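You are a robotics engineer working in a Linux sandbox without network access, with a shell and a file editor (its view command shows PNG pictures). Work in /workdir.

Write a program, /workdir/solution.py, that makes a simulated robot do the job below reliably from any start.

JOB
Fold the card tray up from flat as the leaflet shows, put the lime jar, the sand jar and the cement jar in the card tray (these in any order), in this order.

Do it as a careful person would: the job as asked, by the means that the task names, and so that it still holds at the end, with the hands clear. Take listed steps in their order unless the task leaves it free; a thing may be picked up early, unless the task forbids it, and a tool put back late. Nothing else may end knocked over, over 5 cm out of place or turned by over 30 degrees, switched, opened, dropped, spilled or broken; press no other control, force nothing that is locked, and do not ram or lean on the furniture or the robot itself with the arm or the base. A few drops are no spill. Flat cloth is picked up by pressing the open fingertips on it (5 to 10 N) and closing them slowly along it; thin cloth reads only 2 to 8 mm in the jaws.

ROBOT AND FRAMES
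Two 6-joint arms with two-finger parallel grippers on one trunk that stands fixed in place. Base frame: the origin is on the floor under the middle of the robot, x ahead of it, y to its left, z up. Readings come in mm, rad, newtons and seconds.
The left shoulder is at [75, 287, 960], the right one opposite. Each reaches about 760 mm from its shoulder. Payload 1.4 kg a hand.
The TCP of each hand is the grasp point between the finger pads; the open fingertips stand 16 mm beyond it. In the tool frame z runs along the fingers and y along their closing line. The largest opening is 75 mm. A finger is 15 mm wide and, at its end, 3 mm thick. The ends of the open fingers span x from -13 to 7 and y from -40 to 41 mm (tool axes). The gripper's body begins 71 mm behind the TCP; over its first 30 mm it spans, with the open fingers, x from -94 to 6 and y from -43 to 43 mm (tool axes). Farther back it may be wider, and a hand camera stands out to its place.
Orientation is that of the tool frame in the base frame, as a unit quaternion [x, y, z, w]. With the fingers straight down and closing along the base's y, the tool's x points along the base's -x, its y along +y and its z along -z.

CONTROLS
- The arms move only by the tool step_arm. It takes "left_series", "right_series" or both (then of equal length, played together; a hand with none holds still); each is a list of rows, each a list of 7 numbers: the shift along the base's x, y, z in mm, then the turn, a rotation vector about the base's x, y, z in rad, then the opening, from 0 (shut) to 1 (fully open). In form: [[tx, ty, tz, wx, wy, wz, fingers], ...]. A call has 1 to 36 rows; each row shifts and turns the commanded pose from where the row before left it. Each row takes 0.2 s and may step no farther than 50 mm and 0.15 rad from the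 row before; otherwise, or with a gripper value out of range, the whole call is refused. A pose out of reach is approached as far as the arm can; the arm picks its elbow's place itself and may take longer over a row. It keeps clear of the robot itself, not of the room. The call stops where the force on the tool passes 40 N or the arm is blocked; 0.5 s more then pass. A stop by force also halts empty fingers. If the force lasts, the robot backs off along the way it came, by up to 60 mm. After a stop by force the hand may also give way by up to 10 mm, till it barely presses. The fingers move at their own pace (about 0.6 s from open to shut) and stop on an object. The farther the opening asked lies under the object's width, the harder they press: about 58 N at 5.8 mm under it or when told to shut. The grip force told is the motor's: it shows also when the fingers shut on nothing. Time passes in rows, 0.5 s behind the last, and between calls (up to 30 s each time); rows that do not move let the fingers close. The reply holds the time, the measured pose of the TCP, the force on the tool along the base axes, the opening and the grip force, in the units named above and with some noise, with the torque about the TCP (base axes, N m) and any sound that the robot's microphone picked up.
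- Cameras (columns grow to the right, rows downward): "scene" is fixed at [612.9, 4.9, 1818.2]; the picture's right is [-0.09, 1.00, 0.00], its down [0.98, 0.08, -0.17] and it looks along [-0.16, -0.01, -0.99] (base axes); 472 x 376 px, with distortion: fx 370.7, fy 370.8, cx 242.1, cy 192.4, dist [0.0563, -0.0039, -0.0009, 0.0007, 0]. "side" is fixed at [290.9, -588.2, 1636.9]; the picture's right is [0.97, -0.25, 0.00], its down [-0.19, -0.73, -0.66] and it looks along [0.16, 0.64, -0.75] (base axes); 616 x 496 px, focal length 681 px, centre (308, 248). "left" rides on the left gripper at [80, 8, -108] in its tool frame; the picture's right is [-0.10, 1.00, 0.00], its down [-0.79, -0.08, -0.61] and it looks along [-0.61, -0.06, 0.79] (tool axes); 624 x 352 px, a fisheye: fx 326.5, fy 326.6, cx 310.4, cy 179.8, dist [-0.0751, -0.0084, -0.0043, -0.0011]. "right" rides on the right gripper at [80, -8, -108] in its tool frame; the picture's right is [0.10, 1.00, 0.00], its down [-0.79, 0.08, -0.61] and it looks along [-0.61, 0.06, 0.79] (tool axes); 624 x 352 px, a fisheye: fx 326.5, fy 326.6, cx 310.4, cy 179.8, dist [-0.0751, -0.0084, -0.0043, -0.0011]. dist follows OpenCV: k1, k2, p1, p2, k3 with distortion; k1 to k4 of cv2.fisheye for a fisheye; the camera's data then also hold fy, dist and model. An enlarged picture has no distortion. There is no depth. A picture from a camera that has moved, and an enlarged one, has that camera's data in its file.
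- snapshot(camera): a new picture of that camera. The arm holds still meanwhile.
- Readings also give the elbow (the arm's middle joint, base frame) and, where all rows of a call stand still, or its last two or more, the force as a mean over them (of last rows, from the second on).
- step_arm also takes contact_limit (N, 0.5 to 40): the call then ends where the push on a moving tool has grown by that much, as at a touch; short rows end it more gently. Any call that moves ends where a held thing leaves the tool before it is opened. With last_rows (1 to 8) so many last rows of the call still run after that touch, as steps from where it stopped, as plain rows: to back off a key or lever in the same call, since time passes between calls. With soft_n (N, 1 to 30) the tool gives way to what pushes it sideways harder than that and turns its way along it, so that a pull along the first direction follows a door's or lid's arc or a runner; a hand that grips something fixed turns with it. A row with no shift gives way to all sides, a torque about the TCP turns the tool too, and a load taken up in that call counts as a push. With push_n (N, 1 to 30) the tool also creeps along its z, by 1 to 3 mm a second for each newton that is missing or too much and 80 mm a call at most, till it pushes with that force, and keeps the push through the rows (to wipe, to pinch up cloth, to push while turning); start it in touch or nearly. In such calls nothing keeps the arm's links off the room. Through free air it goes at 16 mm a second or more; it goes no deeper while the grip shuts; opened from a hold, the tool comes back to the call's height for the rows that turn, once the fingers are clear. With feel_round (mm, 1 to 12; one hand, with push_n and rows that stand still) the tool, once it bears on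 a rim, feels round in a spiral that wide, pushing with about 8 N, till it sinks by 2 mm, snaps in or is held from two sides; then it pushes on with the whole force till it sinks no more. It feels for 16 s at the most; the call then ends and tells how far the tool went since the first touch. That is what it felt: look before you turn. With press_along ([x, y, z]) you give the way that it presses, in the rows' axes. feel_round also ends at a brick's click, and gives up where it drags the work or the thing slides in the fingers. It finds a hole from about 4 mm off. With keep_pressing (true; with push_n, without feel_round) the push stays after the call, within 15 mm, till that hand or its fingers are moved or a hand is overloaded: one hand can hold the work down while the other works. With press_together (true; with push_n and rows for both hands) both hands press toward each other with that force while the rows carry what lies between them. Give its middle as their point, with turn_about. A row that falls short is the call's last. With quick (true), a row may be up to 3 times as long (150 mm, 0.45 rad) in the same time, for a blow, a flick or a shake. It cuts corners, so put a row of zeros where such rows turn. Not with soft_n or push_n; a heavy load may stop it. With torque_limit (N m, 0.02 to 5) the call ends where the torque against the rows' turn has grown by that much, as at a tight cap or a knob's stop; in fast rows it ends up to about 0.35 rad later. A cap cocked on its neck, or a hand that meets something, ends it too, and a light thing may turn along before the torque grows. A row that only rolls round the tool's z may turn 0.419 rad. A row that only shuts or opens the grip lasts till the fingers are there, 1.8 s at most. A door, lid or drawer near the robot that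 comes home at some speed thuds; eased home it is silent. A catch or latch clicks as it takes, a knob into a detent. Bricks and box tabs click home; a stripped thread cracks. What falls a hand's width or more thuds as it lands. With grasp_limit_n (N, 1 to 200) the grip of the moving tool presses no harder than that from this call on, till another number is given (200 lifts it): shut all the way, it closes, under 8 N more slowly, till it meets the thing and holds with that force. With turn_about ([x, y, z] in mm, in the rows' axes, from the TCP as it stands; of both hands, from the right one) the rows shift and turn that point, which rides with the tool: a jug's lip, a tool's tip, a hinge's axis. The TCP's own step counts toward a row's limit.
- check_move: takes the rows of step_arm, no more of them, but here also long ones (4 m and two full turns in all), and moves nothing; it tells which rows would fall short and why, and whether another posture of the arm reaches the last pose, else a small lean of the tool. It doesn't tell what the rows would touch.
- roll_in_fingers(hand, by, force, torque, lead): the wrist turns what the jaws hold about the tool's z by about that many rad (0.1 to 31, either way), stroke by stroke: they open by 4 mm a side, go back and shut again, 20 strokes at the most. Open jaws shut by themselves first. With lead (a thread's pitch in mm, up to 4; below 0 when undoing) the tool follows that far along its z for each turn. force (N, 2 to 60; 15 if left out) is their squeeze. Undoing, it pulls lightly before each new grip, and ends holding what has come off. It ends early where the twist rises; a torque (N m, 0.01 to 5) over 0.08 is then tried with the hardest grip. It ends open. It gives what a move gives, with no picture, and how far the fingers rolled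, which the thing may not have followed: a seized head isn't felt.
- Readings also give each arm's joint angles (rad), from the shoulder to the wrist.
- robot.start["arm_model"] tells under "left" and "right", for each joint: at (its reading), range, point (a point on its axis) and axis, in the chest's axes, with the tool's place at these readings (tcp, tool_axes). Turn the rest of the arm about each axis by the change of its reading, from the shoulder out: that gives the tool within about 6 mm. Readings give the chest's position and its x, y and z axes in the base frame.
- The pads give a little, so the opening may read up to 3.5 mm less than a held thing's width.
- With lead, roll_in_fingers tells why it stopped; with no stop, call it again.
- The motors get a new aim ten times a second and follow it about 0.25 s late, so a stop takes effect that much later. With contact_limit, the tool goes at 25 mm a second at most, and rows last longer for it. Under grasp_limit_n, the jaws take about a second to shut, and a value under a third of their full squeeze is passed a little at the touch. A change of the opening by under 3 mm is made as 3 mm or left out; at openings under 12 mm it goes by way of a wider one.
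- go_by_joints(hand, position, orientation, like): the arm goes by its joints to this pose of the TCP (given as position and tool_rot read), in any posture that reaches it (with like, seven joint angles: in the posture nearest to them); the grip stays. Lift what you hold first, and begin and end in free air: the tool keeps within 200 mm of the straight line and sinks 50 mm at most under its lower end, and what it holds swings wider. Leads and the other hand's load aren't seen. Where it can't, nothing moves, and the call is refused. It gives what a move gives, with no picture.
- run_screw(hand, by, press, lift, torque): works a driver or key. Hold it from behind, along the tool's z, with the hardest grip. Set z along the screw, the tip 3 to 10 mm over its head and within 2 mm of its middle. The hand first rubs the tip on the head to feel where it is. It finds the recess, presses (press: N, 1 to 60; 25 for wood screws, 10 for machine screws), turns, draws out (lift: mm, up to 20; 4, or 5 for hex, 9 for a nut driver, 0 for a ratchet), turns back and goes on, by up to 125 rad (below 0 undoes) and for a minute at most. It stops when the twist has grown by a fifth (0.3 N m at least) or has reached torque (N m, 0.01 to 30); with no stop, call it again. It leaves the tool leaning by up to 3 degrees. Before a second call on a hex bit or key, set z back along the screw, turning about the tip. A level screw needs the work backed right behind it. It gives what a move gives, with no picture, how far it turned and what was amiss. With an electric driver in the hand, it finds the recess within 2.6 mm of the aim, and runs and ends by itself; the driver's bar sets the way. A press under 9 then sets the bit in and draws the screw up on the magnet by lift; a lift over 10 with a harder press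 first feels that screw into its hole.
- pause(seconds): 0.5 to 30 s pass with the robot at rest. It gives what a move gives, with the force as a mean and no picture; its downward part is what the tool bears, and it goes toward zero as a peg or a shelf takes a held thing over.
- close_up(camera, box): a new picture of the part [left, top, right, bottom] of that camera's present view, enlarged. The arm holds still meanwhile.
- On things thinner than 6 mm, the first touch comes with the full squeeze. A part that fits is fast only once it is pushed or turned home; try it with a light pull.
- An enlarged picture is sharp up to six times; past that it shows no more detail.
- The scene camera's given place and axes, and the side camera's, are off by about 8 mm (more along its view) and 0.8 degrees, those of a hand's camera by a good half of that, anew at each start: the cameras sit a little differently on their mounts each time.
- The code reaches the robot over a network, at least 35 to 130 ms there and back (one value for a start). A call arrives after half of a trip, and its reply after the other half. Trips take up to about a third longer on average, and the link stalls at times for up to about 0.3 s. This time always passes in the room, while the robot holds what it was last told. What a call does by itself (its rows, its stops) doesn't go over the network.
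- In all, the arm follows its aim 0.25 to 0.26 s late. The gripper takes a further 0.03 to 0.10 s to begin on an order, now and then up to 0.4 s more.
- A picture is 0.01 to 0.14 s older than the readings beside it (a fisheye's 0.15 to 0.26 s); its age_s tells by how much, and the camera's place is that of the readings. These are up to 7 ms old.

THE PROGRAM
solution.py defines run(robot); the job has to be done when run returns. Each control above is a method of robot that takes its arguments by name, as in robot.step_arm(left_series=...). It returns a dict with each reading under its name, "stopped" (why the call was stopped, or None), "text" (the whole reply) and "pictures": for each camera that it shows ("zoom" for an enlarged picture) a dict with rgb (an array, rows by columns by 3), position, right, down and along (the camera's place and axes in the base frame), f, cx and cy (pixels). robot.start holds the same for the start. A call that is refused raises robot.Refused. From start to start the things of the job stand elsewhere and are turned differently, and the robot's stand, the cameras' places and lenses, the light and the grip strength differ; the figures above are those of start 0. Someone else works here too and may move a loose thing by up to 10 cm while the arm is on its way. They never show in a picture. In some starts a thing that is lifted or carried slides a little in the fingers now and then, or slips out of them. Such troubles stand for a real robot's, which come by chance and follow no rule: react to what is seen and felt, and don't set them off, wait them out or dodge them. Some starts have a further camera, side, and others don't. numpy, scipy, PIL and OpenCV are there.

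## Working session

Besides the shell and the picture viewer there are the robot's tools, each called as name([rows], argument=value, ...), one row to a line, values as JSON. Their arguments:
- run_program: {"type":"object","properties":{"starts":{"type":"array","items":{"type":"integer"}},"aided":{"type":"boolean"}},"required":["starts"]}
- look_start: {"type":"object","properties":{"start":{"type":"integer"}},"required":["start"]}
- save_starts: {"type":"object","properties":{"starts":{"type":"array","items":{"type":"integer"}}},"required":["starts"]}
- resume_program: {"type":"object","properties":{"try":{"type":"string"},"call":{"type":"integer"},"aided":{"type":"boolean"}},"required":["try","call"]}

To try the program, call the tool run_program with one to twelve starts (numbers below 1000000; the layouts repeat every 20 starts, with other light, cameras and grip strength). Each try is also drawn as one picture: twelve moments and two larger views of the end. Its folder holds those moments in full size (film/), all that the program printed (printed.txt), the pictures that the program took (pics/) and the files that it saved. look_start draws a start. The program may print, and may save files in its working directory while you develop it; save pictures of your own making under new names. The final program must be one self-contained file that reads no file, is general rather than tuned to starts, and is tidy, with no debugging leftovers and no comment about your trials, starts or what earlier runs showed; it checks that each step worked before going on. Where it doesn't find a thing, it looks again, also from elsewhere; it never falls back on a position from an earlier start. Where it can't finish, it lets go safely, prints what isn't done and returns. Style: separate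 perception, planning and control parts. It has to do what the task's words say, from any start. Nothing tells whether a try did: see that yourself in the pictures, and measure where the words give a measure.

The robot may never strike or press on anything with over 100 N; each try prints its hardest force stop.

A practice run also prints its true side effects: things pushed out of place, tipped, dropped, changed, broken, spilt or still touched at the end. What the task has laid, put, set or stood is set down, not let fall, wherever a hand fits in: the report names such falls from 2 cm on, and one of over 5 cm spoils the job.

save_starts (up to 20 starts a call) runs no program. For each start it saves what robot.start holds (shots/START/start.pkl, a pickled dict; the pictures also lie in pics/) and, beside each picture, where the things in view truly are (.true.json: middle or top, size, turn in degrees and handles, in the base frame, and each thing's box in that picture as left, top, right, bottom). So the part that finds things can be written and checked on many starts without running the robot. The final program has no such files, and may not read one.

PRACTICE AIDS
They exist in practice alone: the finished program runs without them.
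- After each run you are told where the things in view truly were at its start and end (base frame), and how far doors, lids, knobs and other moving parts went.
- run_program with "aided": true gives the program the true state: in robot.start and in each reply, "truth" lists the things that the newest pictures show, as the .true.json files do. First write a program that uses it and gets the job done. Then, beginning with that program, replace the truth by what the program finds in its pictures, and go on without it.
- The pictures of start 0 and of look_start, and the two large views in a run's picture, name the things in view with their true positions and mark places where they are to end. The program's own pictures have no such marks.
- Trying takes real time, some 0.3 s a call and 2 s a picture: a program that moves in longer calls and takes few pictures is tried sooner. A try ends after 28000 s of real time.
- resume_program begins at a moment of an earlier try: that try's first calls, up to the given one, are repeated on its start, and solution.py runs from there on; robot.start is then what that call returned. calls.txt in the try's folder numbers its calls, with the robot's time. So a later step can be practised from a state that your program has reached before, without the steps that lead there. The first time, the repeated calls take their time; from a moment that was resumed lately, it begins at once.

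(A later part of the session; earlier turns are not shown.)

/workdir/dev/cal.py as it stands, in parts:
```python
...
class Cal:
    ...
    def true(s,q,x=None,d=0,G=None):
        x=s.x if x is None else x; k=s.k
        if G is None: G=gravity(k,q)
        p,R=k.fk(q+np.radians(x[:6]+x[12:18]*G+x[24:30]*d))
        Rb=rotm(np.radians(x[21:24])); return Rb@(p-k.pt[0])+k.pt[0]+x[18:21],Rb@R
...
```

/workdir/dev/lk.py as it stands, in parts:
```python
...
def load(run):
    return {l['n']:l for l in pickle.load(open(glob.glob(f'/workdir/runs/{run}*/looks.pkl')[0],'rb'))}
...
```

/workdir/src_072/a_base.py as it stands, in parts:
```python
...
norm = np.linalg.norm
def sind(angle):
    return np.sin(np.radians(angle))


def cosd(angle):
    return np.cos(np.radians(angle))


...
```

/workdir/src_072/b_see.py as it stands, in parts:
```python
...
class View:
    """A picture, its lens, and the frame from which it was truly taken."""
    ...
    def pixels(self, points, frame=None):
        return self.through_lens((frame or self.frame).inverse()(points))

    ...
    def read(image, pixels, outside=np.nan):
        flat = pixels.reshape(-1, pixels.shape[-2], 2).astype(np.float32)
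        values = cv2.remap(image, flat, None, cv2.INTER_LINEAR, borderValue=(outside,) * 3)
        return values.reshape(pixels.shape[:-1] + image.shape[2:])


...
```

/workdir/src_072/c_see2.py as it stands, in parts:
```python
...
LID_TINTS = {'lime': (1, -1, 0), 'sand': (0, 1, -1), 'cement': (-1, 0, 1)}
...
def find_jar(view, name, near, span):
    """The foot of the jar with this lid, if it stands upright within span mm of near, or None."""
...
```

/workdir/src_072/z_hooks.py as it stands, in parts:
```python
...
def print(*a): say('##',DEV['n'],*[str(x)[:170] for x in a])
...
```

```bash
cd /workdir && cat src/e_ctl.py src/z_hooks.py
```

```text
# ======================================================================================
# Control: the arms and the cameras
# ======================================================================================

NO_GRIP_LIMIT = 200


class Stopped(Trouble):
    """The robot ended a move early."""


class Link:
    """Calls to the robot, and the newest of its readings."""

    def __init__(self, robot):
        self.robot, self.readings, self.clicks = robot, dict(robot.start), 0

    def call(self, control, **arguments):
        try:
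            reply = getattr(self.robot, control)(**arguments)
        except self.robot.Refused as refusal:
            raise Trouble(f'{control} was refused: {refusal}') from refusal
        self.readings.update(reply)
        heard = [line for line in reply['text'].splitlines() if line.startswith('heard')]
        self.clicks += sum(line.count('click') for line in heard)
        return reply


class Arm:
    """Moves one hand through aims. The joints are soft, so a force is made by commanding the
    pose that lies as far beyond the aim as the joints give under that force."""

    def __init__(self, link, sv):
        self.link, self.sv, self.name = link, sv, HAND_AT[sv]
        self.model, self.other = ArmModel(link.robot.start, self.name), None
        self.command, self.opening = self.model.chain(self.joints)[0], self.width
        self.drop_aim()

    @property
    def joints(self):
        return np.array(self.link.readings[self.name + '_joint angles'])[self.model.JOINTS]

    @property
    def width(self):
        return self.link.readings[self.name + '_width']

    @property
    def grip_force(self):
        return self.link.readings[self.name + '_finger_force']

    @property
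    def tool(self):
        return self.model.true_tool(self.joints - self.model.FLEX * self.torques)

    @property
    def holds_card(self):
        return 1.2 < self.width < 2 * CARD

    @property
    def holds_jar(self):
        return abs(self.width - 2 * JAR_RADIUS) < 7 and self.grip_force > 8

    def drop_aim(self):
        """The next move starts from where the hand is, whatever it was aiming at."""
        self.q, self.heading, self.torques = self.joints, np.zeros(6), np.zeros(6)
        self.aim = Aim(self.tool((-1, 0, 16)), self.tool.rot, self.width)
        if self.opening == 0 and self.width < 8:
            self.aim = self.aim.but(width=0.0)

    def can_reach(self, frame, aims):
        return posture_for(self.model, aims, frame, self.q) is not None

    def move(self, frame, aims, step=35.0, turn_step=0.13, hold=0, **options):
        model, plan = self.model, []
        aim, q, heading = self.aim, self.q, self.heading
        for goal in aims:
            for aim in aim.way_to(goal.placed(frame), step, turn_step):
                last_q, (q, _) = q, model.solve(aim.tool, q)
                heading = np.clip(heading + (q - last_q) / np.radians(0.2), -1, 1)
                tool, points, axes = model.chain(q)
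                torques = np.cross(axes, tool(aim.offset) - points) @ aim.force / 1000 + axes @ aim.moment
                give = torques / model.STIFFNESS + model.FLEX * torques + model.STICKING * heading
                plan.append((model.chain(q + give)[0], aim.width if aim.grip is None else aim.grip))
        self.aim, self.q, self.heading, self.torques = aim, q, heading, torques
        self.play(plan + plan[-1:] * hold, **options)

    def play(self, plan, holding=False, **options):
        """Sends (command, opening) pairs. Card that glides out of the jaws ends a call like a
        dropped thing; unless it is meant to be holding on, the move goes on from there."""
        while plan:
            rows, reached = [], []
            for number, (command, opening) in enumerate(plan):
                shift = command.pos - self.command.pos
                twist = rotation_vector(command.rot @ self.command.rot.T)
                parts = int(np.ceil(max(1e-9, norm(shift) / 49, norm(twist) / 0.149)))
                if len(rows) + parts > 36:
                    break
                row = [*shift / parts, *twist / parts, np.clip(opening / FULLY_OPEN, 0, 1)]
                rows += [[float(value) for value in row]] * parts
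                reached += [number + 1] * parts
                self.command, self.opening = command, opening
            reply = self.link.call('step_arm', **{self.name + '_series': rows}, **options)
            glided = re.search(r'row (\d+).*left the tool', reply['stopped'] or '')
            short = 'out of reach' in reply['text']
            for arm in (self, self.other) if reply['stopped'] else (self,) * short:
                arm.command = arm.model.chain(arm.joints)[0]
            if glided and not holding:
                reached = reached[:int(glided[1])]
                self.other.press_again()
            elif reply['stopped'] or short:
                self.drop_aim()
                raise Stopped(reply['stopped'] or f'the {self.name} arm fell short')
            plan = plan[reached[-1]:]

    def push(self, frame, aims, **options):
        """A move that may as well end early, where the card resists too much."""
        try:
            self.move(frame, aims, **options)
        except Stopped:
            self.other.press_again()

    def press_again(self):
        """A stop of either hand takes both commands back to where the hands are."""
        aim, self.aim = self.aim, self.aim.but(force=NOTHING)
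        if aim.force.any():
            self.move(BASE, [aim])

    def hover(self, frame, aims, **options):
        """Moves through free air and comes to rest; the next move makes up for the sag there."""
        try:
            self.move(frame, aims, **options)
        except Stopped:
            if options.get('holding'):
                raise
            self.other.press_again()
            self.move(frame, aims[-1:], **{**options, 'step': 10})
        for _ in range(5):
            before = self.joints
            self.link.call('pause', seconds=0.5)
            if np.abs(self.joints - before).max() < 0.004:
                break
        self.command = self.model.chain(self.joints + self.model.STICKING * self.heading)[0]

    def set_jaws(self, width, rows=3, **options):
        self.aim = self.aim.for_finger(0).but(width=width, grip=None)
        self.play([(self.command, width)] * rows, **options)

    def rise(self):
        """Straight up till it is clear of the tray, then up and a little toward its shoulder."""
        height = self.aim.tip[2] - TABLE
        if height < 120:
            clear = self.aim.shifted(max(0, 85 - height) * Z)
            home = (self.model.points[0] - clear.tip) * (1, 1, 0)
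            pull = np.clip(norm(home) - 380, 0, 40) * home / norm(home)
            self.hover(BASE, [clear, clear.shifted(pull + (TABLE + 125 - clear.tip[2]) * Z)], step=20)

    def withdraw(self):
        """Opens and rises from wherever it is, whatever it was pressing with."""
        opening = np.clip(self.width + 20, 40, FULLY_OPEN)
        for _ in range(3):
            self.drop_aim()
            try:
                self.move(BASE, [self.aim.but(width=opening)], hold=3, grasp_limit_n=NO_GRIP_LIMIT)
                return self.rise()
            except Trouble:
                continue

    def park(self):
        if norm(self.aim.tip - park_aim(self.sv).tip) > 1:
            self.rise()
            self.hover(BASE, [park_aim(self.sv)], step=45)


class Cameras:
    def __init__(self, link):
        self.link, self.correction = link, Frame()
        self.scene = View(link.robot.start['pictures']['scene'])

    def in_hand(self, arm):
        picture = self.link.call('snapshot', camera=arm.name)['pictures'][arm.name]
        return View(picture, arm.tool @ arm.model.true_mount())

    def overhead(self, x=None, y=None, span=None):
        """The scene camera's whole view, or a close-up of span mm round (x, y)."""
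        if span is None:
            picture = self.link.call('snapshot', camera='scene')['pictures']['scene']
        else:
            ring = [(x + span * cosd(a), y + span * sind(a), TABLE + 30) for a in range(0, 360, 30)]
            pixels = np.clip(self.scene.pixels(ring), 0, self.scene.grey.shape[::-1])
            box = [int(edge) for edge in (*pixels.min(0), *pixels.max(0))]
            picture = self.link.call('close_up', camera='scene', box=box)['pictures']['zoom']
        return View(picture, self.correction @ camera_frame(picture))




# ---------------- development hooks
import pickle, glob, traceback, sys, time
DEV=dict(out=None,T={},seen=set(),gauge=None,job=None,n=0,looks=[],ck={},cheat=CHEAT)
SHORT={('wall',-1):('F','front wall'),('wall',1):('B','back wall')}
for _sv,_s in((-1,'right'),(1,'left')):
    for _su,_t in((-1,'front'),(1,'back')): SHORT['ear',_su,_sv]=(_s[0]+_t[0]+'e',f'{_s} {_t} ear')
    for _k,_t in(('outer','outer wall'),('top','wall top'),('inner','inner wall')): SHORT[_k,_sv]=(_s[0]+_k[0],f'{_s} {_t}')
def say(*a): __builtins__['print'](*a,file=DEV['out'],flush=True) if isinstance(__builtins__,dict) else __builtins__.print(*a,file=DEV['out'],flush=True)
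def print(*a): say('##',DEV['n'],*[str(x)[:170] for x in a])
def true_folds(): return {k:DEV['T']['card tray '+n]['now'] for k,(s,n) in SHORT.items() if 'card tray '+n in DEV['T']}
def true_tray():
    t=DEV['T'].get('card tray')
    if not t: return None
    f=Frame.on_table(*t['centre'][:2],t['yaw']+90)
    if DEV['gauge']: f=DEV['gauge']@f
    return Tray(f.pos[0],f.pos[1],np.degrees(np.arctan2(f.rot[1,0],f.rot[0,0])),true_folds())
def fstr(f,mark=False): return ' '.join(f"{SHORT[k][0]}={f[k]:.0f}{'?' if mark and 'card tray '+SHORT[k][1] not in DEV['seen'] else ''}" for k in SHORT if abs(f.get(k,0))>=2.5)
I=lambda x: str(np.round(x).astype(int).tolist()).replace(' ','')
_call=Link.call
def call(self,control,**k):
    r=_call(self,control,**k); DEV['n']+=1
    for t in r.get('truth',[]): DEV['T'][t['name']]=t
    DEV['seen']={t['name'] for t in r.get('truth',[])}
    for l in r['text'].split('\n'):
        if l.startswith('heard') or 'out of reach' in l: say('  !',DEV['n'],l[:200])
    if r['stopped']: say('  ! STOP',DEV['n'],r['stopped'][:110])
    if r.get('pictures'): DEV['pic']=list(r['pictures'].values())[-1]
    return r
Link.call=call
_play=Arm.play
def play(self,rows,**k):
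    try: _play(self,rows,**k)
    finally:
        f=sys._getframe(1)
        while f.f_code.co_name in('move','hover','set_jaws','stroke','park','press_again','play','rise','push'): f=f.f_back
        j=DEV['job']; fr=j.tray.frame if j.tray else BASE; inv=fr.inverse(); a=self.aim.placed(inv); m=inv(self.tool(self.aim.offset)); t=true_tray()
        if f.f_code.co_name not in('calibrate','look','withdraw','find_blank','survey','fill','start_afresh'):
            say(' .',DEV['n'],f.f_code.co_name,self.name[0],I(m),'d'+I(m-a.tip),'F'+I(-inv.rot@self.link.readings[self.name+'_ft_force']),f'w{self.width:.1f}/{self.grip_force:.0f}',
                *(['| tray',I([*inv(t.frame.pos)[:2],t.yaw-j.tray.yaw,DEV['T']['card tray']['tilt']]),fstr(t.folds,True)] if t and j.tray else []))
Arm.play=play
_find=find_tray
def find_tray(view,gs,span,creases):
    t=true_tray(); f0=view.frame; r=_find(view,gs,span,creases); tray=gs[0]
    DEV['looks'].append(dict(n=DEV['n'],pic=DEV['pic'],frame=(f0.pos,f0.rot),prior=vars(tray),guesses=[vars(g) for g in gs],span=span,creases=creases,true=vars(t) if t else None,seen=DEV['seen'],got=vars(r) if r else None))
    say('L',DEV['n'],'None' if r is None else f"{I([r.x,r.y,r.yaw])} {fstr(r.folds)}",*([] if not t else ['| err',np.round([r.x-t.x,r.y-t.y,r.yaw-t.yaw],1) if r else I([t.x,t.y,t.yaw]),fstr(t.folds,True)]))
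    if DEV['cheat'] and t:
        r=r if r and np.hypot(r.x-t.x,r.y-t.y)<6 else t
        return r.folded({k:v for k,v in t.folds.items() if 'card tray '+SHORT[k][1] in DEV['seen']})
    return r
_fit=fit_arm
def fit_arm(model,tray,s,tips=None):
    r=_fit(model,tray,s,tips)
    if tips is not None:
        pickle.dump(dict(model={k:(v.pos,v.rot) if isinstance(v,Frame) else v for k,v in vars(model).items()},tray=vars(tray),true=DEV['T'].get('card tray'),tips=tips,lens=[getattr(s[0].view,k) for k in('model','dist','focal','centre')],
            s=[(vars(x.edges),x.q,x.heading) for x in s]),open('cal_%s.pkl'%('l' if model.points[0,1]>0 else 'r'),'wb'))
    if tips is not None: say('cal',len(s),np.round(r,1),'tips',len(tips[0]),'zero',np.round(model.errors[0],1),'mount',np.round(model.errors[1],1),'sh',np.round(model.errors[3],1))
    return r
_jar=find_jar
def find_jar(view,name,near,span):
    r=_jar(view,name,near,span); t=DEV['T'].get(name+' jar')
    if span<300 or r is None: say('J',DEV['n'],name,r if r is None else I(r),'' if not t or r is None or not DEV['gauge'] else np.round(r-DEV['gauge'](t['centre'])+33*Z,1))
    return r
key=lambda r: np.r_[r['t'],r['left_position'],r['right_position']]
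def mark(name):
    f=getattr(Job,name)
    def g(self,*a):
        say('=',DEV['n'],name,*a); DEV['ck'][DEV['n']]=(key(self.link.readings),pack(self,(DEV['i'],name,a))); return f(self,*a)
    setattr(Job,name,g)
mark('close_end')
def run(robot):
    DEV['out']=open('out.txt','w'); np.set_printoptions(linewidth=200,suppress=True); first=0
    if robot.start['t']>0:
        best=min(((np.abs(k-key(robot.start)).max(),b) for f in glob.glob('/workdir/runs/*/ck.pkl') for k,b in pickle.load(open(f,'rb')).values()),key=lambda x:x[0])
        say('resumed',best[0]); job,first,dev=unpack(best[1],robot); DEV.update(dev)
        for a in job.arms.values(): a.__dict__.setdefault('opening',a.aim.width)
        job.__dict__.setdefault('doubts',[]); job.__dict__.setdefault('held_wall',('wall',-1))
        job.bench.jars={k:np.r_[v[:2],744] for k,v in job.bench.jars.items()}
    else: job=Job(robot)
    DEV['job']=job
    for t in robot.start.get('truth',[]): DEV['T'][t['name']]=t
    try:
        if 'EXP' in globals(): EXP(job); first=99
        if isinstance(first,tuple):
            DEV['i'],name,a=first; first=DEV['i']+1
            try: getattr(job,name)(*a)
            except Trouble as e: print(e); job.let_go(); first=DEV['i'] if TRIES['tries']>1 else 99; job.start_afresh()
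        for i,step in enumerate(job.steps()):
            if i<first: continue
            DEV['i']=i
            say('==',DEV['n'],step[0],'t',job.link.readings['t'])
            if i>=4: DEV['ck'][DEV['n']]=(key(job.link.readings),pack(job,i))
            if i>=STOP_AT: break
            ok=job.attempt(*step,**TRIES)
            if i in(0,1) and 'card tray' in DEV['T']:
                DEV['gauge']=None; DEV['gauge']=job.tray.frame@true_tray().frame.inverse(); say('gauge',np.round(job.tray.frame.pos-DEV['T']['card tray']['centre'],1))
            if i==3 and ok: say('spots',*[I(job.bench.spot(*a)) for a in((400,job.tray.y,305),(350,130,332),(390,60,200))],{k:I(v) for k,v in job.bench.jars.items()})
            if not ok: say('FAILED',step[0]); break
        else: say('DONE',DEV['n'],job.link.readings['t'])
    except Exception: say('CRASH',traceback.format_exc()[-900:])
    pickle.dump(DEV['looks'],open('looks.pkl','wb')); pickle.dump(DEV['ck'],open('ck.pkl','wb'))
def pack(job,i):
    import io
    class P(pickle.Pickler):
        def persistent_id(s,o): return 'robot' if o is job.link.robot else ('cls',o.__name__) if isinstance(o,type) and globals().get(o.__name__) is o and o.__module__==Job.__module__ else None
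    b=io.BytesIO(); P(b).dump((job,i,{k:DEV[k] for k in('T','gauge','n')})); return b.getvalue()
def unpack(b,robot):
    import io
    class Q(pickle.Unpickler):
        def persistent_load(s,p): return robot if p=='robot' else globals()[p[1]]
    return Q(io.BytesIO(b)).load()
```

```bash
cd /workdir && cat src/f_job.py
```

```text
# ======================================================================================
# Control: the job
# ======================================================================================

WALL_ANGLES, EAR_ANGLES, FLAP_ANGLES = range(0, 100, 5), range(-20, 100, 8), range(0, 95, 8)


class Job:
    def __init__(self, robot):
        self.link = Link(robot)
        self.arms = {sv: Arm(self.link, sv) for sv in HAND_AT}
        self.left, self.right = self.arms[1], self.arms[-1]
        self.left.other, self.right.other = self.right, self.left
        self.cameras = Cameras(self.link)
        self.tray = self.bench = None
        self.holder = self.held_frame = self.held_wall = None
        self.doubts = []

    def steps(self):
        return [('find the blank', self.find_blank),
                ('calibrate the left arm', self.calibrate, self.left),
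                ('calibrate the right arm', self.calibrate, self.right),
                ('survey the table', self.survey),
                ('fold up the back wall', self.fold_wall, 1),
                ('fold up the front wall', self.fold_wall, -1),
                ('make up the right end', self.make_end, -1),
                ('make up the left end', self.make_end, 1),
                ('put the jars in the tray', self.fill)]

    def attempt(self, title, step, *arguments, tries=4):
        for number in range(tries):
            try:
                if number:
                    self.start_afresh()
                step(*arguments)
                return True
            except Trouble as trouble:
                print(f'{title}: {trouble}')
                self.let_go()
        return False

    def let_go(self):
        """Frees both hands, the one that holds the tray last."""
        for arm in sorted(self.arms.values(), key=lambda arm: arm is self.holder):
            arm.withdraw()
        if self.holder and not self.tray.closed:
            self.tray = self.tray.folded({self.held_wall: 75.0})
        self.holder = None

    def start_afresh(self):
        self.park()
        if self.tray:
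            self.look_from_overhead()

    def park(self):
        for arm in self.arms.values():
            arm.park()

    # ---- looking

    def views_of_table(self, arm, *close_up):
        """The scene camera's view and, for as long as more are asked for, this hand's views."""
        yield self.cameras.overhead(*close_up)
        for aim in searching_aims(arm.sv):
            arm.rise()
            arm.hover(BASE, [aim])
            view = self.cameras.in_hand(arm)
            arm.park()
            yield view

    def find_blank(self):
        """Finds the blank, and from its known outline how the scene camera truly sits."""
        self.park()
        for view in self.views_of_table(self.left):
            tray = search_place(view, Tray(380, 150), span=240, swing=30)
            view = self.cameras.overhead(tray.x, tray.y, 290)
            given, tray = view.frame, search_place(view, tray, span=32, swing=6)
            tray, edges = fit_edges(view, tray, (20, 20, 5), (8, 8, 12, 0.8, 0.8, 0.8))
            if len(edges.points) >= max(100, 0.6 * edges.looked_for):
                self.tray, self.cameras.correction = tray, view.frame @ given.inverse()
                return
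        raise Trouble('the blank is not seen')

    def guesses(self):
        """The tray in each of the states that the last piece of work may have left it in."""
        return [self.tray.folded(folds) for folds in self.doubts] or [self.tray]

    def look_from_overhead(self):
        for view in self.views_of_table(self.left, self.tray.x, self.tray.y, 350):
            seen = find_tray(view, self.guesses(), 160, {})
            if seen is not None:
                self.tray = seen
                return
        raise Trouble('the tray is not seen')

    def glance(self, arm, creases):
        """The tray as this hand's camera shows it. A held one can't have gone far."""
        seen = find_tray(self.cameras.in_hand(arm), self.guesses(), 12 if self.holder else 112, creases)
        if seen is None:
            raise Trouble(f'the {arm.name} camera does not see the tray')
        return seen

    def look(self, arm, aim, creases):
        """Looks from this aim, and follows the tray if it has been moved."""
        for _ in range(3):
            arm.hover(self.tray.frame, [aim])
            last, self.tray = self.tray, self.glance(arm, creases)
            if self.tray.distance_to(last) < 20:
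                return
        raise Trouble('the tray does not lie still')

    def calibrate(self, arm):
        """Finds the arm's errors from its camera's views of the flat blank."""
        tray, model, views, sightings = self.tray, arm.model, [], []
        for aim in calibration_aims(model, arm.sv, tray, arm.q):
            try:
                arm.hover(tray.frame, [aim])
            except Trouble:
                continue
            view = self.cameras.in_hand(arm)
            views.append(view)
            view.frame = tray.frame @ search_place(view, tray, 64, 6).frame.inverse() @ view.frame
            _, edges = fit_edges(view, tray, (0, 0, 0), (20, 20, 20, 4, 4, 4), reaches=(20, 12, 6, 3, 3))
            if len(edges.points) >= max(50, 0.7 * edges.looked_for):
                sightings.append(Sighting(view, edges.only(slice(0, None, 3)), arm.joints, arm.heading))
                if len(sightings) in (2, 5):
                    fit_arm(model, tray, sightings)
        arm.park()
        self.look_from_overhead()
        if len(sightings) < 6 or self.tray.distance_to(tray) > 5:
            model.errors = model.USUAL_ERRORS.copy()
            raise Trouble('too few views of the blank lying still')
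        fingertips = find_fingertips(views, model)
        misfits = fit_arm(model, tray, sightings, fingertips)
        if misfits.max() > 2.5:
            del sightings[misfits.argmax()]
            if fit_arm(model, tray, sightings, fingertips).max() > 3.5:
                raise Trouble('the views of the blank do not agree')
        if arm is self.left:
            self.centre_on(model, [seen.q for seen in sightings])
        arm.drop_aim()

    def centre_on(self, model, postures):
        """On average an arm knows its hand's place better than the scene camera knows its own."""
        shift = np.mean([model.chain(q)[0].pos - model.true_tool(q).pos for q in postures], 0) * (1, 1, 0)
        model.errors[3, :3] += shift
        self.cameras.correction = Frame(shift) @ self.cameras.correction
        self.tray = replace(self.tray, x=self.tray.x + shift[0], y=self.tray.y + shift[1])

    def find_jars(self):
        jars = {}
        for view in self.views_of_table(self.right):
            for name in LID_TINTS.keys() - jars.keys():
                foot = find_jar(view, name, (430, -30), 370)
                if foot is not None:
                    jars[name] = foot
            if len(jars) == len(LID_TINTS):
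                break
        return jars

    def survey(self):
        self.park()
        self.look_from_overhead()
        jars = self.find_jars()
        if len(jars) < len(LID_TINTS):
            raise Trouble('not all the jars are seen')
        clutter = find_clutter(self.cameras.overhead(), self.tray, jars.values())
        self.bench = Bench(self.tray.x - WALL_HEIGHT, clutter, jars)

    # ---- holding and moving the tray

    def take_wall(self, arm, su, grip):
        """Comes down over a raised long wall and shuts on it."""
        frame, sag = self.tray.frame, su * 24 * cosd(self.tray.fold('wall', su)) * U
        closing = [grip.but(width=62 * share, force=NOTHING, moment=NOTHING).shifted(sag * share)
                   for share in (1, 0.85, 0.7, 0.55, 0.4, 0.25, 0.25, 0)]
        above = closing[0].shifted((75 - grip.tip[2]) * Z)
        arm.hover(frame, [above.shifted(35 * Z), above], grasp_limit_n=NO_GRIP_LIMIT)
        arm.move(frame, [closing[0].shifted(18 * Z)])
        arm.move(frame, closing, step=6, hold=3)
        self.holder, self.held_frame, self.held_wall = arm, frame, ('wall', su)
        self.check_hold()
        self.tray = self.tray.folded({self.held_wall: 90.0})

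    def check_hold(self):
        if not self.holder.holds_card:
            raise Trouble('the wall is not between the fingers')

    def carry(self, x, y):
        """The holding hand slides the tray to (x, y) and squares it."""
        grip = self.holder.aim.placed(self.held_frame.inverse()).but(force=NOTHING, moment=NOTHING)
        self.holder.move(self.held_frame, [grip.shifted(Z)])
        self.tray = replace(self.tray, x=x, y=y, yaw=0.0)
        self.held_frame = self.tray.frame
        self.holder.move(self.held_frame, [grip.shifted(Z), grip], step=12, turn_step=0.04)
        self.check_hold()

    def release(self):
        arm, self.holder = self.holder, None
        arm.move(BASE, [arm.aim.but(force=NOTHING, moment=NOTHING)])
        arm.set_jaws(50)
        arm.move(BASE, [arm.aim.shifted(100 * Z)])

    def slide_nearer(self):
        """Drags the blank under both fingertips, to bring its back wall well within reach."""
        def aim(height, press=0.0):
            return Aim(np.array([-20, 0, CARD + height]), across(1, 0, 8), 60.0, -press * Z)

        arm = self.left
        x, y = self.bench.spot(min(395, self.tray.x), max(self.tray.y, 165), jar_gap=305, overhang=12)
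        way = np.array([x - self.tray.x, y - self.tray.y, 0])
        if norm(way) < 10:
            return False
        arm.hover(self.tray.frame, [aim(60), aim(22), aim(14)])
        arm.move(self.tray.frame, [aim(4), aim(0, 8)], step=5)
        self.tray = replace(self.tray, x=x, y=y)
        drag = aim(0).but(force=5.5 * way / norm(way) - 8 * Z)
        arm.move(self.tray.frame, [drag, aim(0), aim(12)], step=6)
        return True

    # ---- the long walls

    def fold_wall(self, su):
        arm, wall, height = self.left, ('wall', su), 24
        self.raise_wall(su)
        self.take_wall(arm, su, wall_grip(su, height))
        self.carry(*self.bench.spot(400, max(self.tray.y, 165), jar_gap=305))
        for top in range(64 if su > 0 else 44, 30, -2):
            if arm.can_reach(self.held_frame, overfold_aims(su, height, top)):
                break
        arm.push(self.held_frame, overfold_aims(su, height, top), turn_step=0.05, hold=12)
        arm.move(self.held_frame, [wall_grip(su, height, top - 25, 3, 0.4), wall_grip(su, height, 0, 1)],
                 turn_step=0.08)
        self.release()
        self.tray = self.tray.folded({wall: 80.0, ('ear', su, 1): -5.0, ('ear', su, -1): -5.0})
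        self.look(arm, look_aim(1), {wall: WALL_ANGLES})
        if self.tray.fold(*wall) < (78 if su > 0 else 62):
            raise Trouble('the wall springs back too far')

    def raise_wall(self, su):
        """Works a long wall up, a little more with each go, till it can be taken from above."""
        arm, wall, dip = self.left, ('wall', su), 3.3 - 0.7 * su
        for _ in range(14):
            self.look(arm, Pry(su).overview(), {wall: WALL_ANGLES} if wall in self.tray.folds else {})
            frame, pry = self.tray.frame, Pry(su, self.tray.fold(*wall), dip)
            if pry.angle > 48:
                return
            if su > 0 and not arm.can_reach(Frame(12 * U) @ frame, pry.extremes()) and self.slide_nearer():
                continue
            arm.hover(frame, [pry.hover(45), pry.hover(14)], step=20, grasp_limit_n=NO_GRIP_LIMIT)
            self.tray = self.tray.folded({wall: pry.angle})
            try:
                arm.move(frame, pry.land(), step=5)
                if pry.angle > 28:
                    self.gather_wall(frame, pry)
                else:
                    dip = np.clip(dip + self.pry_wall(frame, pry), 0, 7)
            except Trouble as trouble:
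                print(f'raising a wall: {trouble}')
                arm.withdraw()
        raise Trouble('the wall does not come up')

    def pry_wall(self, frame, pry):
        """Gives the change of dip to try next: the outer fingertip may have stuck on the table
        short of the wall's edge, or have passed over it."""
        def pinned_at():
            return abs(frame.inverse()(arm.tool(arm.aim.offset))[0])

        arm = self.left
        arm.move(frame, pry.clamp(), hold=2, grasp_limit_n=16)
        change = -1.3 if pinned_at() > pry.CREASE + 5 else 0.8
        if arm.grip_force > 5:
            arm.move(frame, pry.lift(), turn_step=0.04, hold=10, grasp_limit_n=15)
            change *= arm.grip_force < 3
            arm.move(frame, pry.let_go()[:1], hold=1, grasp_limit_n=NO_GRIP_LIMIT)
            self.tray = self.tray.folded({('wall', pry.su): pry.angle + 13})
        arm.move(frame, pry.let_go()[1:], grasp_limit_n=NO_GRIP_LIMIT)
        arm.move(frame, [pry.aim(pinned_at(), height=9)])
        return change

    def gather_wall(self, frame, pry):
        arm, su = self.left, pry.su
        try:
            arm.move(frame, pry.gather(pry.OPEN, 6), grasp_limit_n=30)
        except Stopped:
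            arm.move(frame, pry.gather(arm.width, 3), grasp_limit_n=30)
        arm.set_jaws(0, grasp_limit_n=30)
        if not 1.2 < arm.width < 8:
            raise Trouble('the wall slipped from the fingers')
        arm.move(frame, [wall_grip(su, 2, -4, 6), wall_grip(su, 2, 26, 4, 0.6)], turn_step=0.06, hold=5,
                 grasp_limit_n=30)
        loose = wall_grip(su, 2, -8, 3)
        arm.move(frame, [loose], turn_step=0.08)
        loose = loose.but(width=56.0, force=NOTHING).shifted(su * 14 * U + 4 * Z)
        arm.move(frame, [loose], step=5, hold=1, grasp_limit_n=NO_GRIP_LIMIT)
        arm.move(frame, [loose.shifted(70 * Z)])
        self.tray = self.tray.folded({('wall', su): 60.0})

    # ---- the ends

    def hold_front_wall(self, sv):
        arm = self.arms[-sv]
        if self.holder is not arm:
            self.look(arm, look_aim(-sv), {})
            self.take_wall(arm, -1, hold_aim(sv))

    def make_end(self, sv):
        if sv in self.tray.closed:
            return
        worker = self.arms[sv]
        x, y = self.bench.spot(350, 130, 332) if sv < 0 else self.bench.spot(390, 60, 200)
        if norm((self.tray.x - x, self.tray.y - y)) > 20:
            self.hold_front_wall(-1)
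            self.carry(x, y)
        if self.holder is worker:
            self.release()
            worker.park()
        self.hold_front_wall(sv)
        self.doubts = []  # the holding hand has seen the flap from across the tray, where its state shows
        slack = 0 if self.tray.closed else -6
        self.holder.move(self.held_frame, [hold_aim(sv, slack)])
        self.tray = self.tray.folded({('wall', -1): 90.0 + slack})
        flat = self.tray.fold('outer', sv) < 25 and self.tray.fold('inner', sv) < 35
        self.look(worker, look_aim(sv), {('ear', su, sv): EAR_ANGLES for su in (1, -1) if flat})
        if flat:
            for su in (1, -1):
                self.fold_ear(su, sv)
            self.raise_flap(sv, slack)
        self.close_end(sv)

    def close_end(self, sv):
        worker = self.arms[sv]
        self.check_hold()
        self.holder.move(self.held_frame, [hold_aim(sv).but(moment=0.1 * V * (not self.tray.closed))])
        if not self.tray.closed:
            self.stroke(worker, *upright_aims(sv), step=6, hold=3)
        self.tray = self.tray.folded({('wall', 1): 87.0, ('wall', -1): 90.0})
        self.roll_flap(sv)
        worker.park()

    def stroke(self, arm, above, work, retreat, **options):
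        arm.hover(self.tray.frame, above)
        arm.move(self.tray.frame, work, **options)
        arm.move(self.tray.frame, retreat, step=18)

    def fold_ear(self, su, sv):
        worker, ear = self.arms[sv], ('ear', su, sv)
        for _ in range(3):
            if self.tray.fold(*ear) > 62:
                return
            self.stroke(worker, *ear_aims(su, sv, self.tray.fold('wall', su)), step=8, hold=8)
            self.tray = self.tray.folded({ear: 78.0})
            self.look(worker, look_aim(sv), {ear: EAR_ANGLES})
        if self.tray.fold(*ear) <= 62:
            raise Trouble('an ear does not stay in')

    def raise_flap(self, sv, slack):
        """The holding hand lifts the tray, so that the other one gets a finger under the flap."""
        worker, frame, loose = self.arms[sv], self.tray.frame, hold_aim(sv, slack, press=0)
        above, under = scoop_aims(sv)
        self.doubts = [flap_folds(sv, state) for state in (FLAT, RAISED)]
        self.holder.move(self.held_frame, [loose, loose.shifted(34 * Z)], step=6)
        worker.hover(frame, above)
        self.check_hold()
        worker.move(frame, under, step=4, hold=1)
        self.check_hold()
        self.holder.move(self.held_frame, [loose, hold_aim(sv, slack)], step=6)
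        arc, retreat = raise_aims(sv)
        worker.move(frame, arc[:3], step=3)
        worker.move(frame, arc[3:], step=5, hold=5)
        worker.move(frame, retreat, step=15)
        self.tray, self.doubts = self.tray.folded({**ear_folds(sv, 83), **flap_folds(sv, RAISED)}), []
        self.look(worker, look_aim(sv).shifted(25 * Z), {('outer', sv): FLAP_ANGLES})
        if self.tray.fold('outer', sv) < 25:
            self.tray = self.tray.folded(flap_folds(sv, FLAT))
            raise Trouble('the end flap did not come up')

    def roll_flap(self, sv):
        """Rolls the inner wall down, pinches the end flat and presses its top till the tabs click."""
        worker, frame, clicks = self.arms[sv], self.tray.frame, self.link.clicks
        above, roll = roll_aims(sv, self.tray)
        self.doubts = [flap_folds(sv, state) for state in (RAISED, CURLED, SUNK, HOME)]
        worker.hover(frame, above)
        worker.move(frame, roll, step=6)
        for gap in (8.7, 9.1, 8.7, 9.5, 8.3, 9.1, 8.7, 9.9, 8.0, 9.3, 8.7, 9.1):
            worker.push(frame, seat_aims(sv, gap), step=4, holding=True)
            worker.set_jaws(16)
            if self.link.clicks >= clicks + 2:
                break
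            worker.move(frame, [along(sv, 0, END_WALL, 20, 0, 16.0)], hold=2)
        if self.link.clicks == clicks:
            raise Trouble('the tabs did not click')
        self.tray, self.doubts = self.tray.with_end_closed(sv), []
        worker.move(frame, [along(sv, 0, END_WALL, z, 0, 36.0) for z in (15, 15, 90)])

    # ---- the jars

    def fill(self):
        if self.holder:
            self.release()
        for _ in range(len(LID_TINTS) + 1):
            self.park()
            self.look_from_overhead()
            jars = self.find_jars()
            local = {name: self.tray.frame.inverse()(foot) for name, foot in jars.items()}
            outside = [name for name in jars if (np.abs(local[name][:2]) > (50, 85)).any()]
            if not outside:
                break
            name = min(outside, key=lambda name: norm(local[name]))
            self.left.hover(self.tray.frame, [WATCH_AIM])
            self.move_jar(name, jars, free_slot(local.values()))
        if outside or len(jars) < len(LID_TINTS):
            raise Trouble('not all the jars are seen standing in the tray')

    def move_jar(self, name, jars, slot):
        arm = self.right
        grasp, tilt = self.take_jar(name, jars, slot)
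        put = jar_aim(slot, 90, tilt).holding
        try:
            arm.move(BASE, [grasp.shifted(CARRYING * Z)], step=15, holding=True)
            for _ in range(3):
                arm.hover(self.tray.frame, [put.shifted(CARRYING * Z)], step=25, holding=True)
                seen = self.glance(self.left, {})
                if seen.distance_to(self.tray) < 12:
                    break
                self.tray = seen
            self.set_jar_down(self.tray.frame, put)
        except Trouble:
            if arm.holds_jar:
                arm.move(BASE, [arm.aim.holding.shifted((grasp.tip[2] + CARRYING - arm.aim.tip[2]) * Z)])
                self.set_jar_down(BASE, grasp)
            raise

    def take_jar(self, name, jars, slot):
        """Closes in on the jar by the hand's camera and shuts on it; gives the grasp and its tilt."""
        arm, foot, nearing = self.right, jars[name], [75, 36]
        others = [at for other, at in jars.items() if other != name]
        for _ in range(5):
            if len(nearing) == 2:
                roll, tilt = jar_grasp(arm.model, arm.q, foot, others, self.tray, slot)
            arm.hover(BASE, [jar_aim(foot, roll, tilt, nearing.pop(0))], grasp_limit_n=NO_GRIP_LIMIT)
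            last, foot = foot, find_jar(self.cameras.in_hand(arm), name, foot, 140)
            if foot is None:
                raise Trouble(f'the hand does not see the {name} jar')
            if norm(foot - last) > (20 if nearing else 6):
                arm.move(BASE, [jar_aim(last, roll, tilt, 75)])
                nearing = [75, 36]
            elif not nearing:
                break
        else:
            raise Trouble(f'the {name} jar does not stand still')
        grasp = jar_aim(foot, roll, tilt)
        arm.move(BASE, [jar_aim(foot, roll, tilt, 36), grasp], step=10)
        arm.move(BASE, [grasp.but(width=width) for width in (58, 50, 40)] + [grasp.holding], hold=2)
        if not arm.holds_jar:
            raise Trouble(f'the {name} jar is not between the fingers')
        return grasp.holding, tilt

    def set_jar_down(self, frame, aim):
        arm = self.right
        arm.hover(frame, [aim.shifted(CARRYING * Z)], step=25, holding=True)
        arm.move(frame, [aim.shifted(18 * Z)], step=15, holding=True)
        arm.move(frame, [aim.shifted(-3 * Z)], step=4, hold=1, holding=True)
        arm.set_jaws(64)
        arm.move(frame, [aim.but(width=64.0, grip=None).shifted(70 * Z)], step=20)


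def run(robot):
    job = Job(robot)
    steps = job.steps()
    for number, step in enumerate(steps):
        if not job.attempt(*step):
            print('Not done:', '; '.join(title for title, *_ in steps[number:]))
            return
    print('The tray is folded and holds the three jars.')
```

```bash
cd /workdir && cat dev/jshow.py dev/t34.py dev/exp_drop.py; cat dev/o.sh; python3 dev/jshow.py 077 078; ls pics | head
```

```text
import pickle,glob,sys,cv2,numpy as np
ims=[]
for r in sys.argv[1:]:
    d=pickle.load(open(glob.glob(f'/workdir/runs/{r}*/jars.pkl')[0],'rb'))
    for k in (1,5,6,7):
        a=np.asarray(d[k]['pic']['rgb'])[...,::-1]; a=cv2.resize(a,(416,int(a.shape[0]*416/a.shape[1])))[:330]
        ims.append(cv2.copyMakeBorder(a,0,330-len(a),0,0,0))
cv2.imwrite('/workdir/pics/m.png',np.vstack([np.hstack(ims[k:k+4]) for k in range(0,len(ims),4)]))
exec(open('/workdir/dev/lk.py').read().split("if __name__")[0])
ims=[]
for r,ks in(('077',(0,3,6)),('078',(0,4,7))):
    d=pickle.load(open(glob.glob(f'/workdir/runs/{r}*/jars.pkl')[0],'rb'))
    for k in ks:
        v=view(d[k]); xs,ys=np.arange(280,520,1.),np.arange(-160,160,1.)
        m=[]
        for n in LID_TINTS:
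            tint=np.log(v.rgb+8)@np.float32(LID_TINTS[n]); e=np.nan_to_num(from_above(v,tint-np.median(tint),xs,ys,24)); m.append(e)
        print(r,k,[round(float(cv2.GaussianBlur(e,(0,0),3).max()),2) for e in m])
        ims.append(np.clip(np.dstack(m[::-1])*200,0,255).astype(np.uint8))
cv2.imwrite('/workdir/pics/m.png',np.vstack([np.hstack(ims[:3]),np.hstack(ims[3:])]))
def drop(job,name,jars,slot,share):
    arm=job.right; grasp,tilt=job.take_jar(name,jars,slot)
    put=jar_aim(slot,90,tilt).holding.placed(job.tray.frame).shifted(CARRYING*Z)
    arm.move(BASE,[grasp.shifted(CARRYING*Z)],step=15)
    way=arm.aim.way_to(put,25,.13); k=max(1,int(share*len(way)))
    arm.move(BASE,way[:k]+[a.but(grip=60.) for a in way[k:k+3]],step=26,turn_step=.14,hold=2)
    arm.withdraw(); arm.park()
def EXP(job):
    DEV['i']=8; job.release(); job.park(); job.look_from_overhead(); jars=job.find_jars()
    order=sorted(jars,key=lambda n:norm(job.tray.frame.inverse()(jars[n])))
    for name,slot,share in zip(order,[(-6,50,3),(16,0,3),(-6,-50,3)],SHARES):
        drop(job,name,jars,np.array(slot,float),share); del jars[name]
    data=[]
    def keep(v): data.append(dict(pic=DEV['pic'],frame=(v.frame.pos,v.frame.rot),tray=vars(job.tray),T={n:dict(DEV['T'][n+' jar'],centre=DEV['gauge'](DEV['T'][n+' jar']['centre'])) for n in LID_TINTS}))
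    job.look_from_overhead(); keep(job.cameras.overhead()); keep(job.cameras.overhead(430,-30,260))
    for n in LID_TINTS:
        t=DEV['T'][n+' jar']; say('T',n,t['centre'],t['yaw'],t['tilt']); keep(job.cameras.overhead(*t['centre'][:2],110))
    for n in LID_TINTS:
        c=DEV['T'][n+' jar']['centre']
        job.right.hover(BASE,[Aim(np.array([c[0]+30,c[1],TABLE+130]),DOWN,75.)]); keep(job.cameras.in_hand(job.right))
    job.park(); pickle.dump(data,open('jars.pkl','wb'))
    say('CK',DEV['n']); DEV['ck'][DEV['n']]=(key(job.link.readings),pack(job,8))
#!/bin/bash
# o.sh RUN : events, stops, and looks that were off
for d in /workdir/runs/$1*; do echo "-- $(basename $d)"; python3 - $d <<'P'
import sys,re
o=[]
for l in open(sys.argv[1]+'/out.txt'):
    l=l.rstrip()
    if l.startswith('=='): w=l.split(); o.append(f'[{w[1]} {w[-4]} {w[-3]}]')
    elif l.startswith('L') :
        m=re.match(r'L (\d+) (\S+) ?(.*?) ?\| err \[(.*?)\] ?(.*)',l)
        if not m: 
            if 'None' in l: o.append('\n'+l[:150]+'\n')
            continue
        if m[2]=='None': o.append('\n'+l[:150]+'\n'); continue
        e=[float(x) for x in m[4].split()]; g=dict(x.split('=') for x in m[3].split()); t=dict(x.split('=') for x in m[5].split())
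        bad=[f"{k}={g.get(k,0)}/{t.get(k,0)}" for k in {*g,*t} if not t.get(k,'0').endswith('?') and abs(int(g.get(k,0))-int(t.get(k,0)))>(4 if k in'FB' else 14)]
        if max(map(abs,e[:2]))>5.5 or abs(e[2])>1.5 or bad: o.append(f'L{m[1]} {e} {" ".join(bad)};')
    elif l.startswith('  ! STOP'): o.append('STOP'+l.split()[2]+(' glide' if 'left the' in l else ' blocked' if 'block' in l else ' force' if 'force' in l else l[12:80])+';')
    elif l.startswith('  !'): o.append(l[3:60]+';')
    elif l.startswith('J'):
        m=re.search(r'\] \[(.*)\]',l)
        if 'None' in l or m and max(abs(float(x)) for x in m[1].split())>5: o.append(l+';')
    elif l.startswith('##'): o.append('\n'+l[:110]+'\n')
    elif l.startswith(('spots','DONE','FAILED')): o.append(l.split('{')[0])
    elif not l.startswith((' .','cal','gauge','=','resumed')): o.append('\n'+l)
print(' '.join(o).replace('\n \n','\n'))
P
done
all_scene.png
f00.png
f01.png
f02.png
f03.png
f04.png
f05.png
f06.png
f07.png
f08.png
```

View /workdir/pics/m.png

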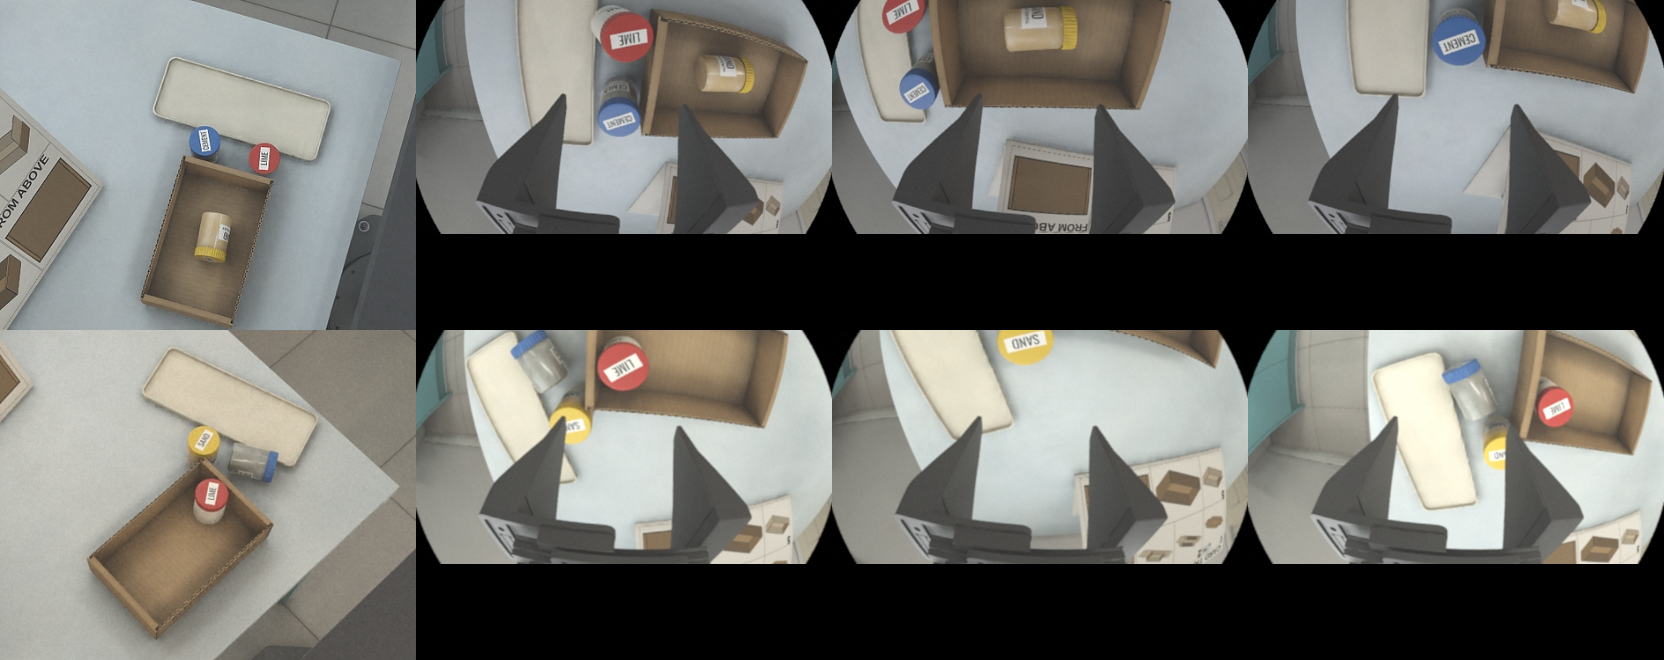

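```bash
cd /workdir && cat dev/lk.py; python3 - <<'E'
import pickle,glob
for r in('077','078'):
    d=pickle.load(open(glob.glob(f'/workdir/runs/{r}*/jars.pkl')[0],'rb'))
    print(d[0]['tray']['x'],d[0]['tray']['y'],d[0]['tray']['yaw'])
    for n,t in d[0]['T'].items(): print(n,t)
E
grep -i -A3 "jar tray" start0/pics/*.json | head -20; ls shots | head -30; python3 -c "
import json
for t in json.load(open('/workdir/shots/0/pics/000_scene.true.json')):
    if 'jar' in t['name']: print(t)
" 
```

```text
import sys,pickle,json,glob,time
exec(''.join(open('/workdir/src/'+f).read() for f in('a_base.py','b_see.py','c_see2.py')))
def load(run):
    return {l['n']:l for l in pickle.load(open(glob.glob(f'/workdir/runs/{run}*/looks.pkl')[0],'rb'))}
def view(l): return View(l['pic'],Frame(*l['frame']))
def draw(l,got='got',card=False):
    v=view(l); im=np.ascontiguousarray(v.rgb[...,::-1].astype(np.uint8))
    if card: im=cv2.cvtColor((v.cardness*127+127).astype(np.uint8),cv2.COLOR_GRAY2BGR)
    for t,c in((l['true'],(0,255,0)),(l['got'] if got=='got' else got and vars(got),(0,0,255))):
        if t:
            for p in contour(v,Tray(**t))[2]:
                if np.abs(p).max()<2000: cv2.circle(im,tuple(np.round(p).astype(int).tolist()),1,c,-1)
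    cv2.putText(im,str(l['n']),(5,20),0,.6,(255,0,255),2)
    return cv2.resize(im,(624,int(im.shape[0]*624/im.shape[1])))[:500]
def show(ims,cols=2):
    H=max(i.shape[0] for i in ims); ims=[cv2.copyMakeBorder(i,0,H-i.shape[0],0,624-i.shape[1],0) for i in ims]
    while len(ims)%cols: ims.append(ims[0]*0)
    cv2.imwrite('/workdir/pics/m.png',np.vstack([np.hstack(ims[k:k+cols]) for k in range(0,len(ims),cols)]))
if __name__=='__main__':
    ims=[]
    for a in sys.argv[1:]:
        if a.endswith('.png'): ims.append(cv2.imread(a)); continue
        r,n,*c=a.split(':'); ims.append(draw(load(r)[int(n)],card=bool(c)))
    show(ims)
393.54770943772417 74.08178102491159 1.6448665697286087
lime {'name': 'lime jar', 'centre': array([350.57869329, -70.5234769 , 777.        ]), 'size': [45.0, 45.0, 66.0], 'yaw': -67.0, 'tilt': 17, 'foot_top_z': [737.0, 817.0]}
sand {'name': 'sand jar', 'centre': array([387.25861753,  63.84386719, 765.        ]), 'size': [45.0, 45.0, 66.0], 'yaw': 5.0, 'tilt': 89, 'foot_top_z': [737.0, 794.0]}
cement {'name': 'cement jar', 'centre': array([440.49563745, -61.63848101, 773.        ]), 'size': [45.0, 45.0, 66.0], 'yaw': -78.0, 'tilt': 0, 'foot_top_z': [740.0, 806.0]}
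385.4094777981717 72.43146127233585 1.0695979790313714
lime {'name': 'lime jar', 'centre': array([405.61638908,  -1.45013976, 776.        ]), 'size': [45.0, 45.0, 66.0], 'yaw': -44.0, 'tilt': 0, 'foot_top_z': [743.0, 809.0]}
sand {'name': 'sand jar', 'centre': array([473.6925294 , -50.34430219, 773.        ]), 'size': [45.0, 45.0, 66.0], 'yaw': -75.0, 'tilt': 0, 'foot_top_z': [740.0, 806.0]}
cement {'name': 'cement jar', 'centre': array([413.76260233, -95.43758153, 762.        ]), 'size': [45.0, 45.0, 66.0], 'yaw': -60.0, 'tilt': 89, 'foot_top_z': [734.0, 790.0]}
0
1
10
11
12
13
14
15
16
17
18
19
2
3
4
5
6
7
8
9Traceback (most recent call last):
  File "<string>", line 4, in <module>
    if 'jar' in t['name']: print(t)
                ~^^^^^^^^
TypeError: string indices must be integers, not 'str'
```

```bash
cd /workdir && cat > dev/t35.py <<'E'
exec(open('/workdir/dev/lk.py').read().split("if __name__")[0])
np.set_printoptions(suppress=True,precision=2,linewidth=200)
j=json.load(open('shots/0/pics/000_scene.true.json')); print(type(j), list(j)[:5])
for s in range(0,20,2):
    st=pickle.load(open(f'shots/{s}/start.pkl','rb')); T=json.load(open(f'shots/{s}/pics/000_scene.true.json'))
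    T={t['name']:t for t in T['things']}
    v=View(st['pictures']['scene']); lg=np.log(cv2.GaussianBlur(v.rgb,(0,0),.7)+8); ch=np.dstack([lg[...,0]-lg[...,1],lg[...,1]-lg[...,2]])
    tab=np.median(ch[v.grey>=np.percentile(v.grey,75)],0); o=[tab]
    for n in LID_TINTS:
        if n+' jar' not in T: continue
        f=find_jar(v,n,T[n+' jar']['centre'],60)
        if f is None: o.append(None); continue
        p=v.pixels(f+np.array([(17*cosd(a),17*sind(a),66) for a in range(0,360,10)])); c=v.read(ch,p)-tab
        o.append(c[np.argsort(-norm(c,axis=1))[9]])
    c=np.array(T['card tray']['centre']); o.append(np.median(v.read(ch,v.pixels(c+np.array([(40*cosd(a),40*sind(a),0) for a in range(0,360,10)]))),0)-tab)
    print(s,*o)
for n in T: print(n,T[n].get('size'),T[n].get('centre'),T[n].get('foot_top_z'))
E
python3 dev/t35.py
```

```text
<class 'dict'> ['time_s', 'things']
0 [-0.04 -0.01] [0.65 0.06] [0.15 0.64] [-0.25 -0.29] [0.15 0.2 ]
2 [-0.09 -0.02] [0.62 0.07] [0.14 0.65] None [0.04 0.03]
4 [-0.04 -0.01] [0.63 0.06] [0.14 0.64] [-0.12 -0.19] [0.15 0.21]
6 [-0.07 -0.06] [0.54 0.02] [0.14 0.51] [-0.15 -0.26] [0.16 0.2 ]
8 [-0.08 -0.04] [0.57 0.06] [0.15 0.6 ] [-0.23 -0.29] [0.15 0.2 ]
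10 [-0.07 -0.02] [0.64 0.06] [0.14 0.66] None [0.15 0.21]
12 [-0.    0.01] [0.67 0.07] [0.14 0.68] [-0.25 -0.3 ] [0.15 0.2 ]
14 [-0.08 -0.03] [0.62 0.04] [0.15 0.58] [-0.19 -0.28] [0.12 0.13]
16 [-0.08 -0.05] [0.6  0.05] [0.14 0.6 ] [-0.25 -0.3 ] [0.15 0.2 ]
18 [-0.04 -0.02] [0.71 0.07] [0.16 0.71] [-0.26 -0.32] [0.15 0.2 ]
card tray [216.0, 133.0, 3.0] [314.0, 124.0, 741.0] [740.0, 743.0]
lime jar [45.0, 45.0, 66.0] [331.0, -201.0, 777.0] [744.0, 810.0]
card tray inside [172.0, 106.0] None None
sand jar [45.0, 45.0, 66.0] [413.0, -200.0, 777.0] [744.0, 810.0]
cement jar [45.0, 45.0, 66.0] [495.0, -199.0, 777.0] [744.0, 810.0]
card tray front wall None [218.0, 119.0, 741.0] None
card tray right front ear None [227.0, -16.0, 741.0] None
card tray right outer wall None [322.0, -13.0, 741.0] None
card tray right wall top None [324.0, -45.0, 741.0] None
card tray back wall None [409.0, 130.0, 741.0] None
card tray left front ear None [212.0, 253.0, 741.0] None
card tray left outer wall None [306.0, 261.0, 741.0] None
card tray right inner wall None [325.0, -77.0, 741.0] None
card tray right back ear None [416.0, -5.0, 741.0] None
card tray left wall top None [304.0, 294.0, 741.0] None
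card tray left back ear None [400.0, 264.0, 741.0] None
```

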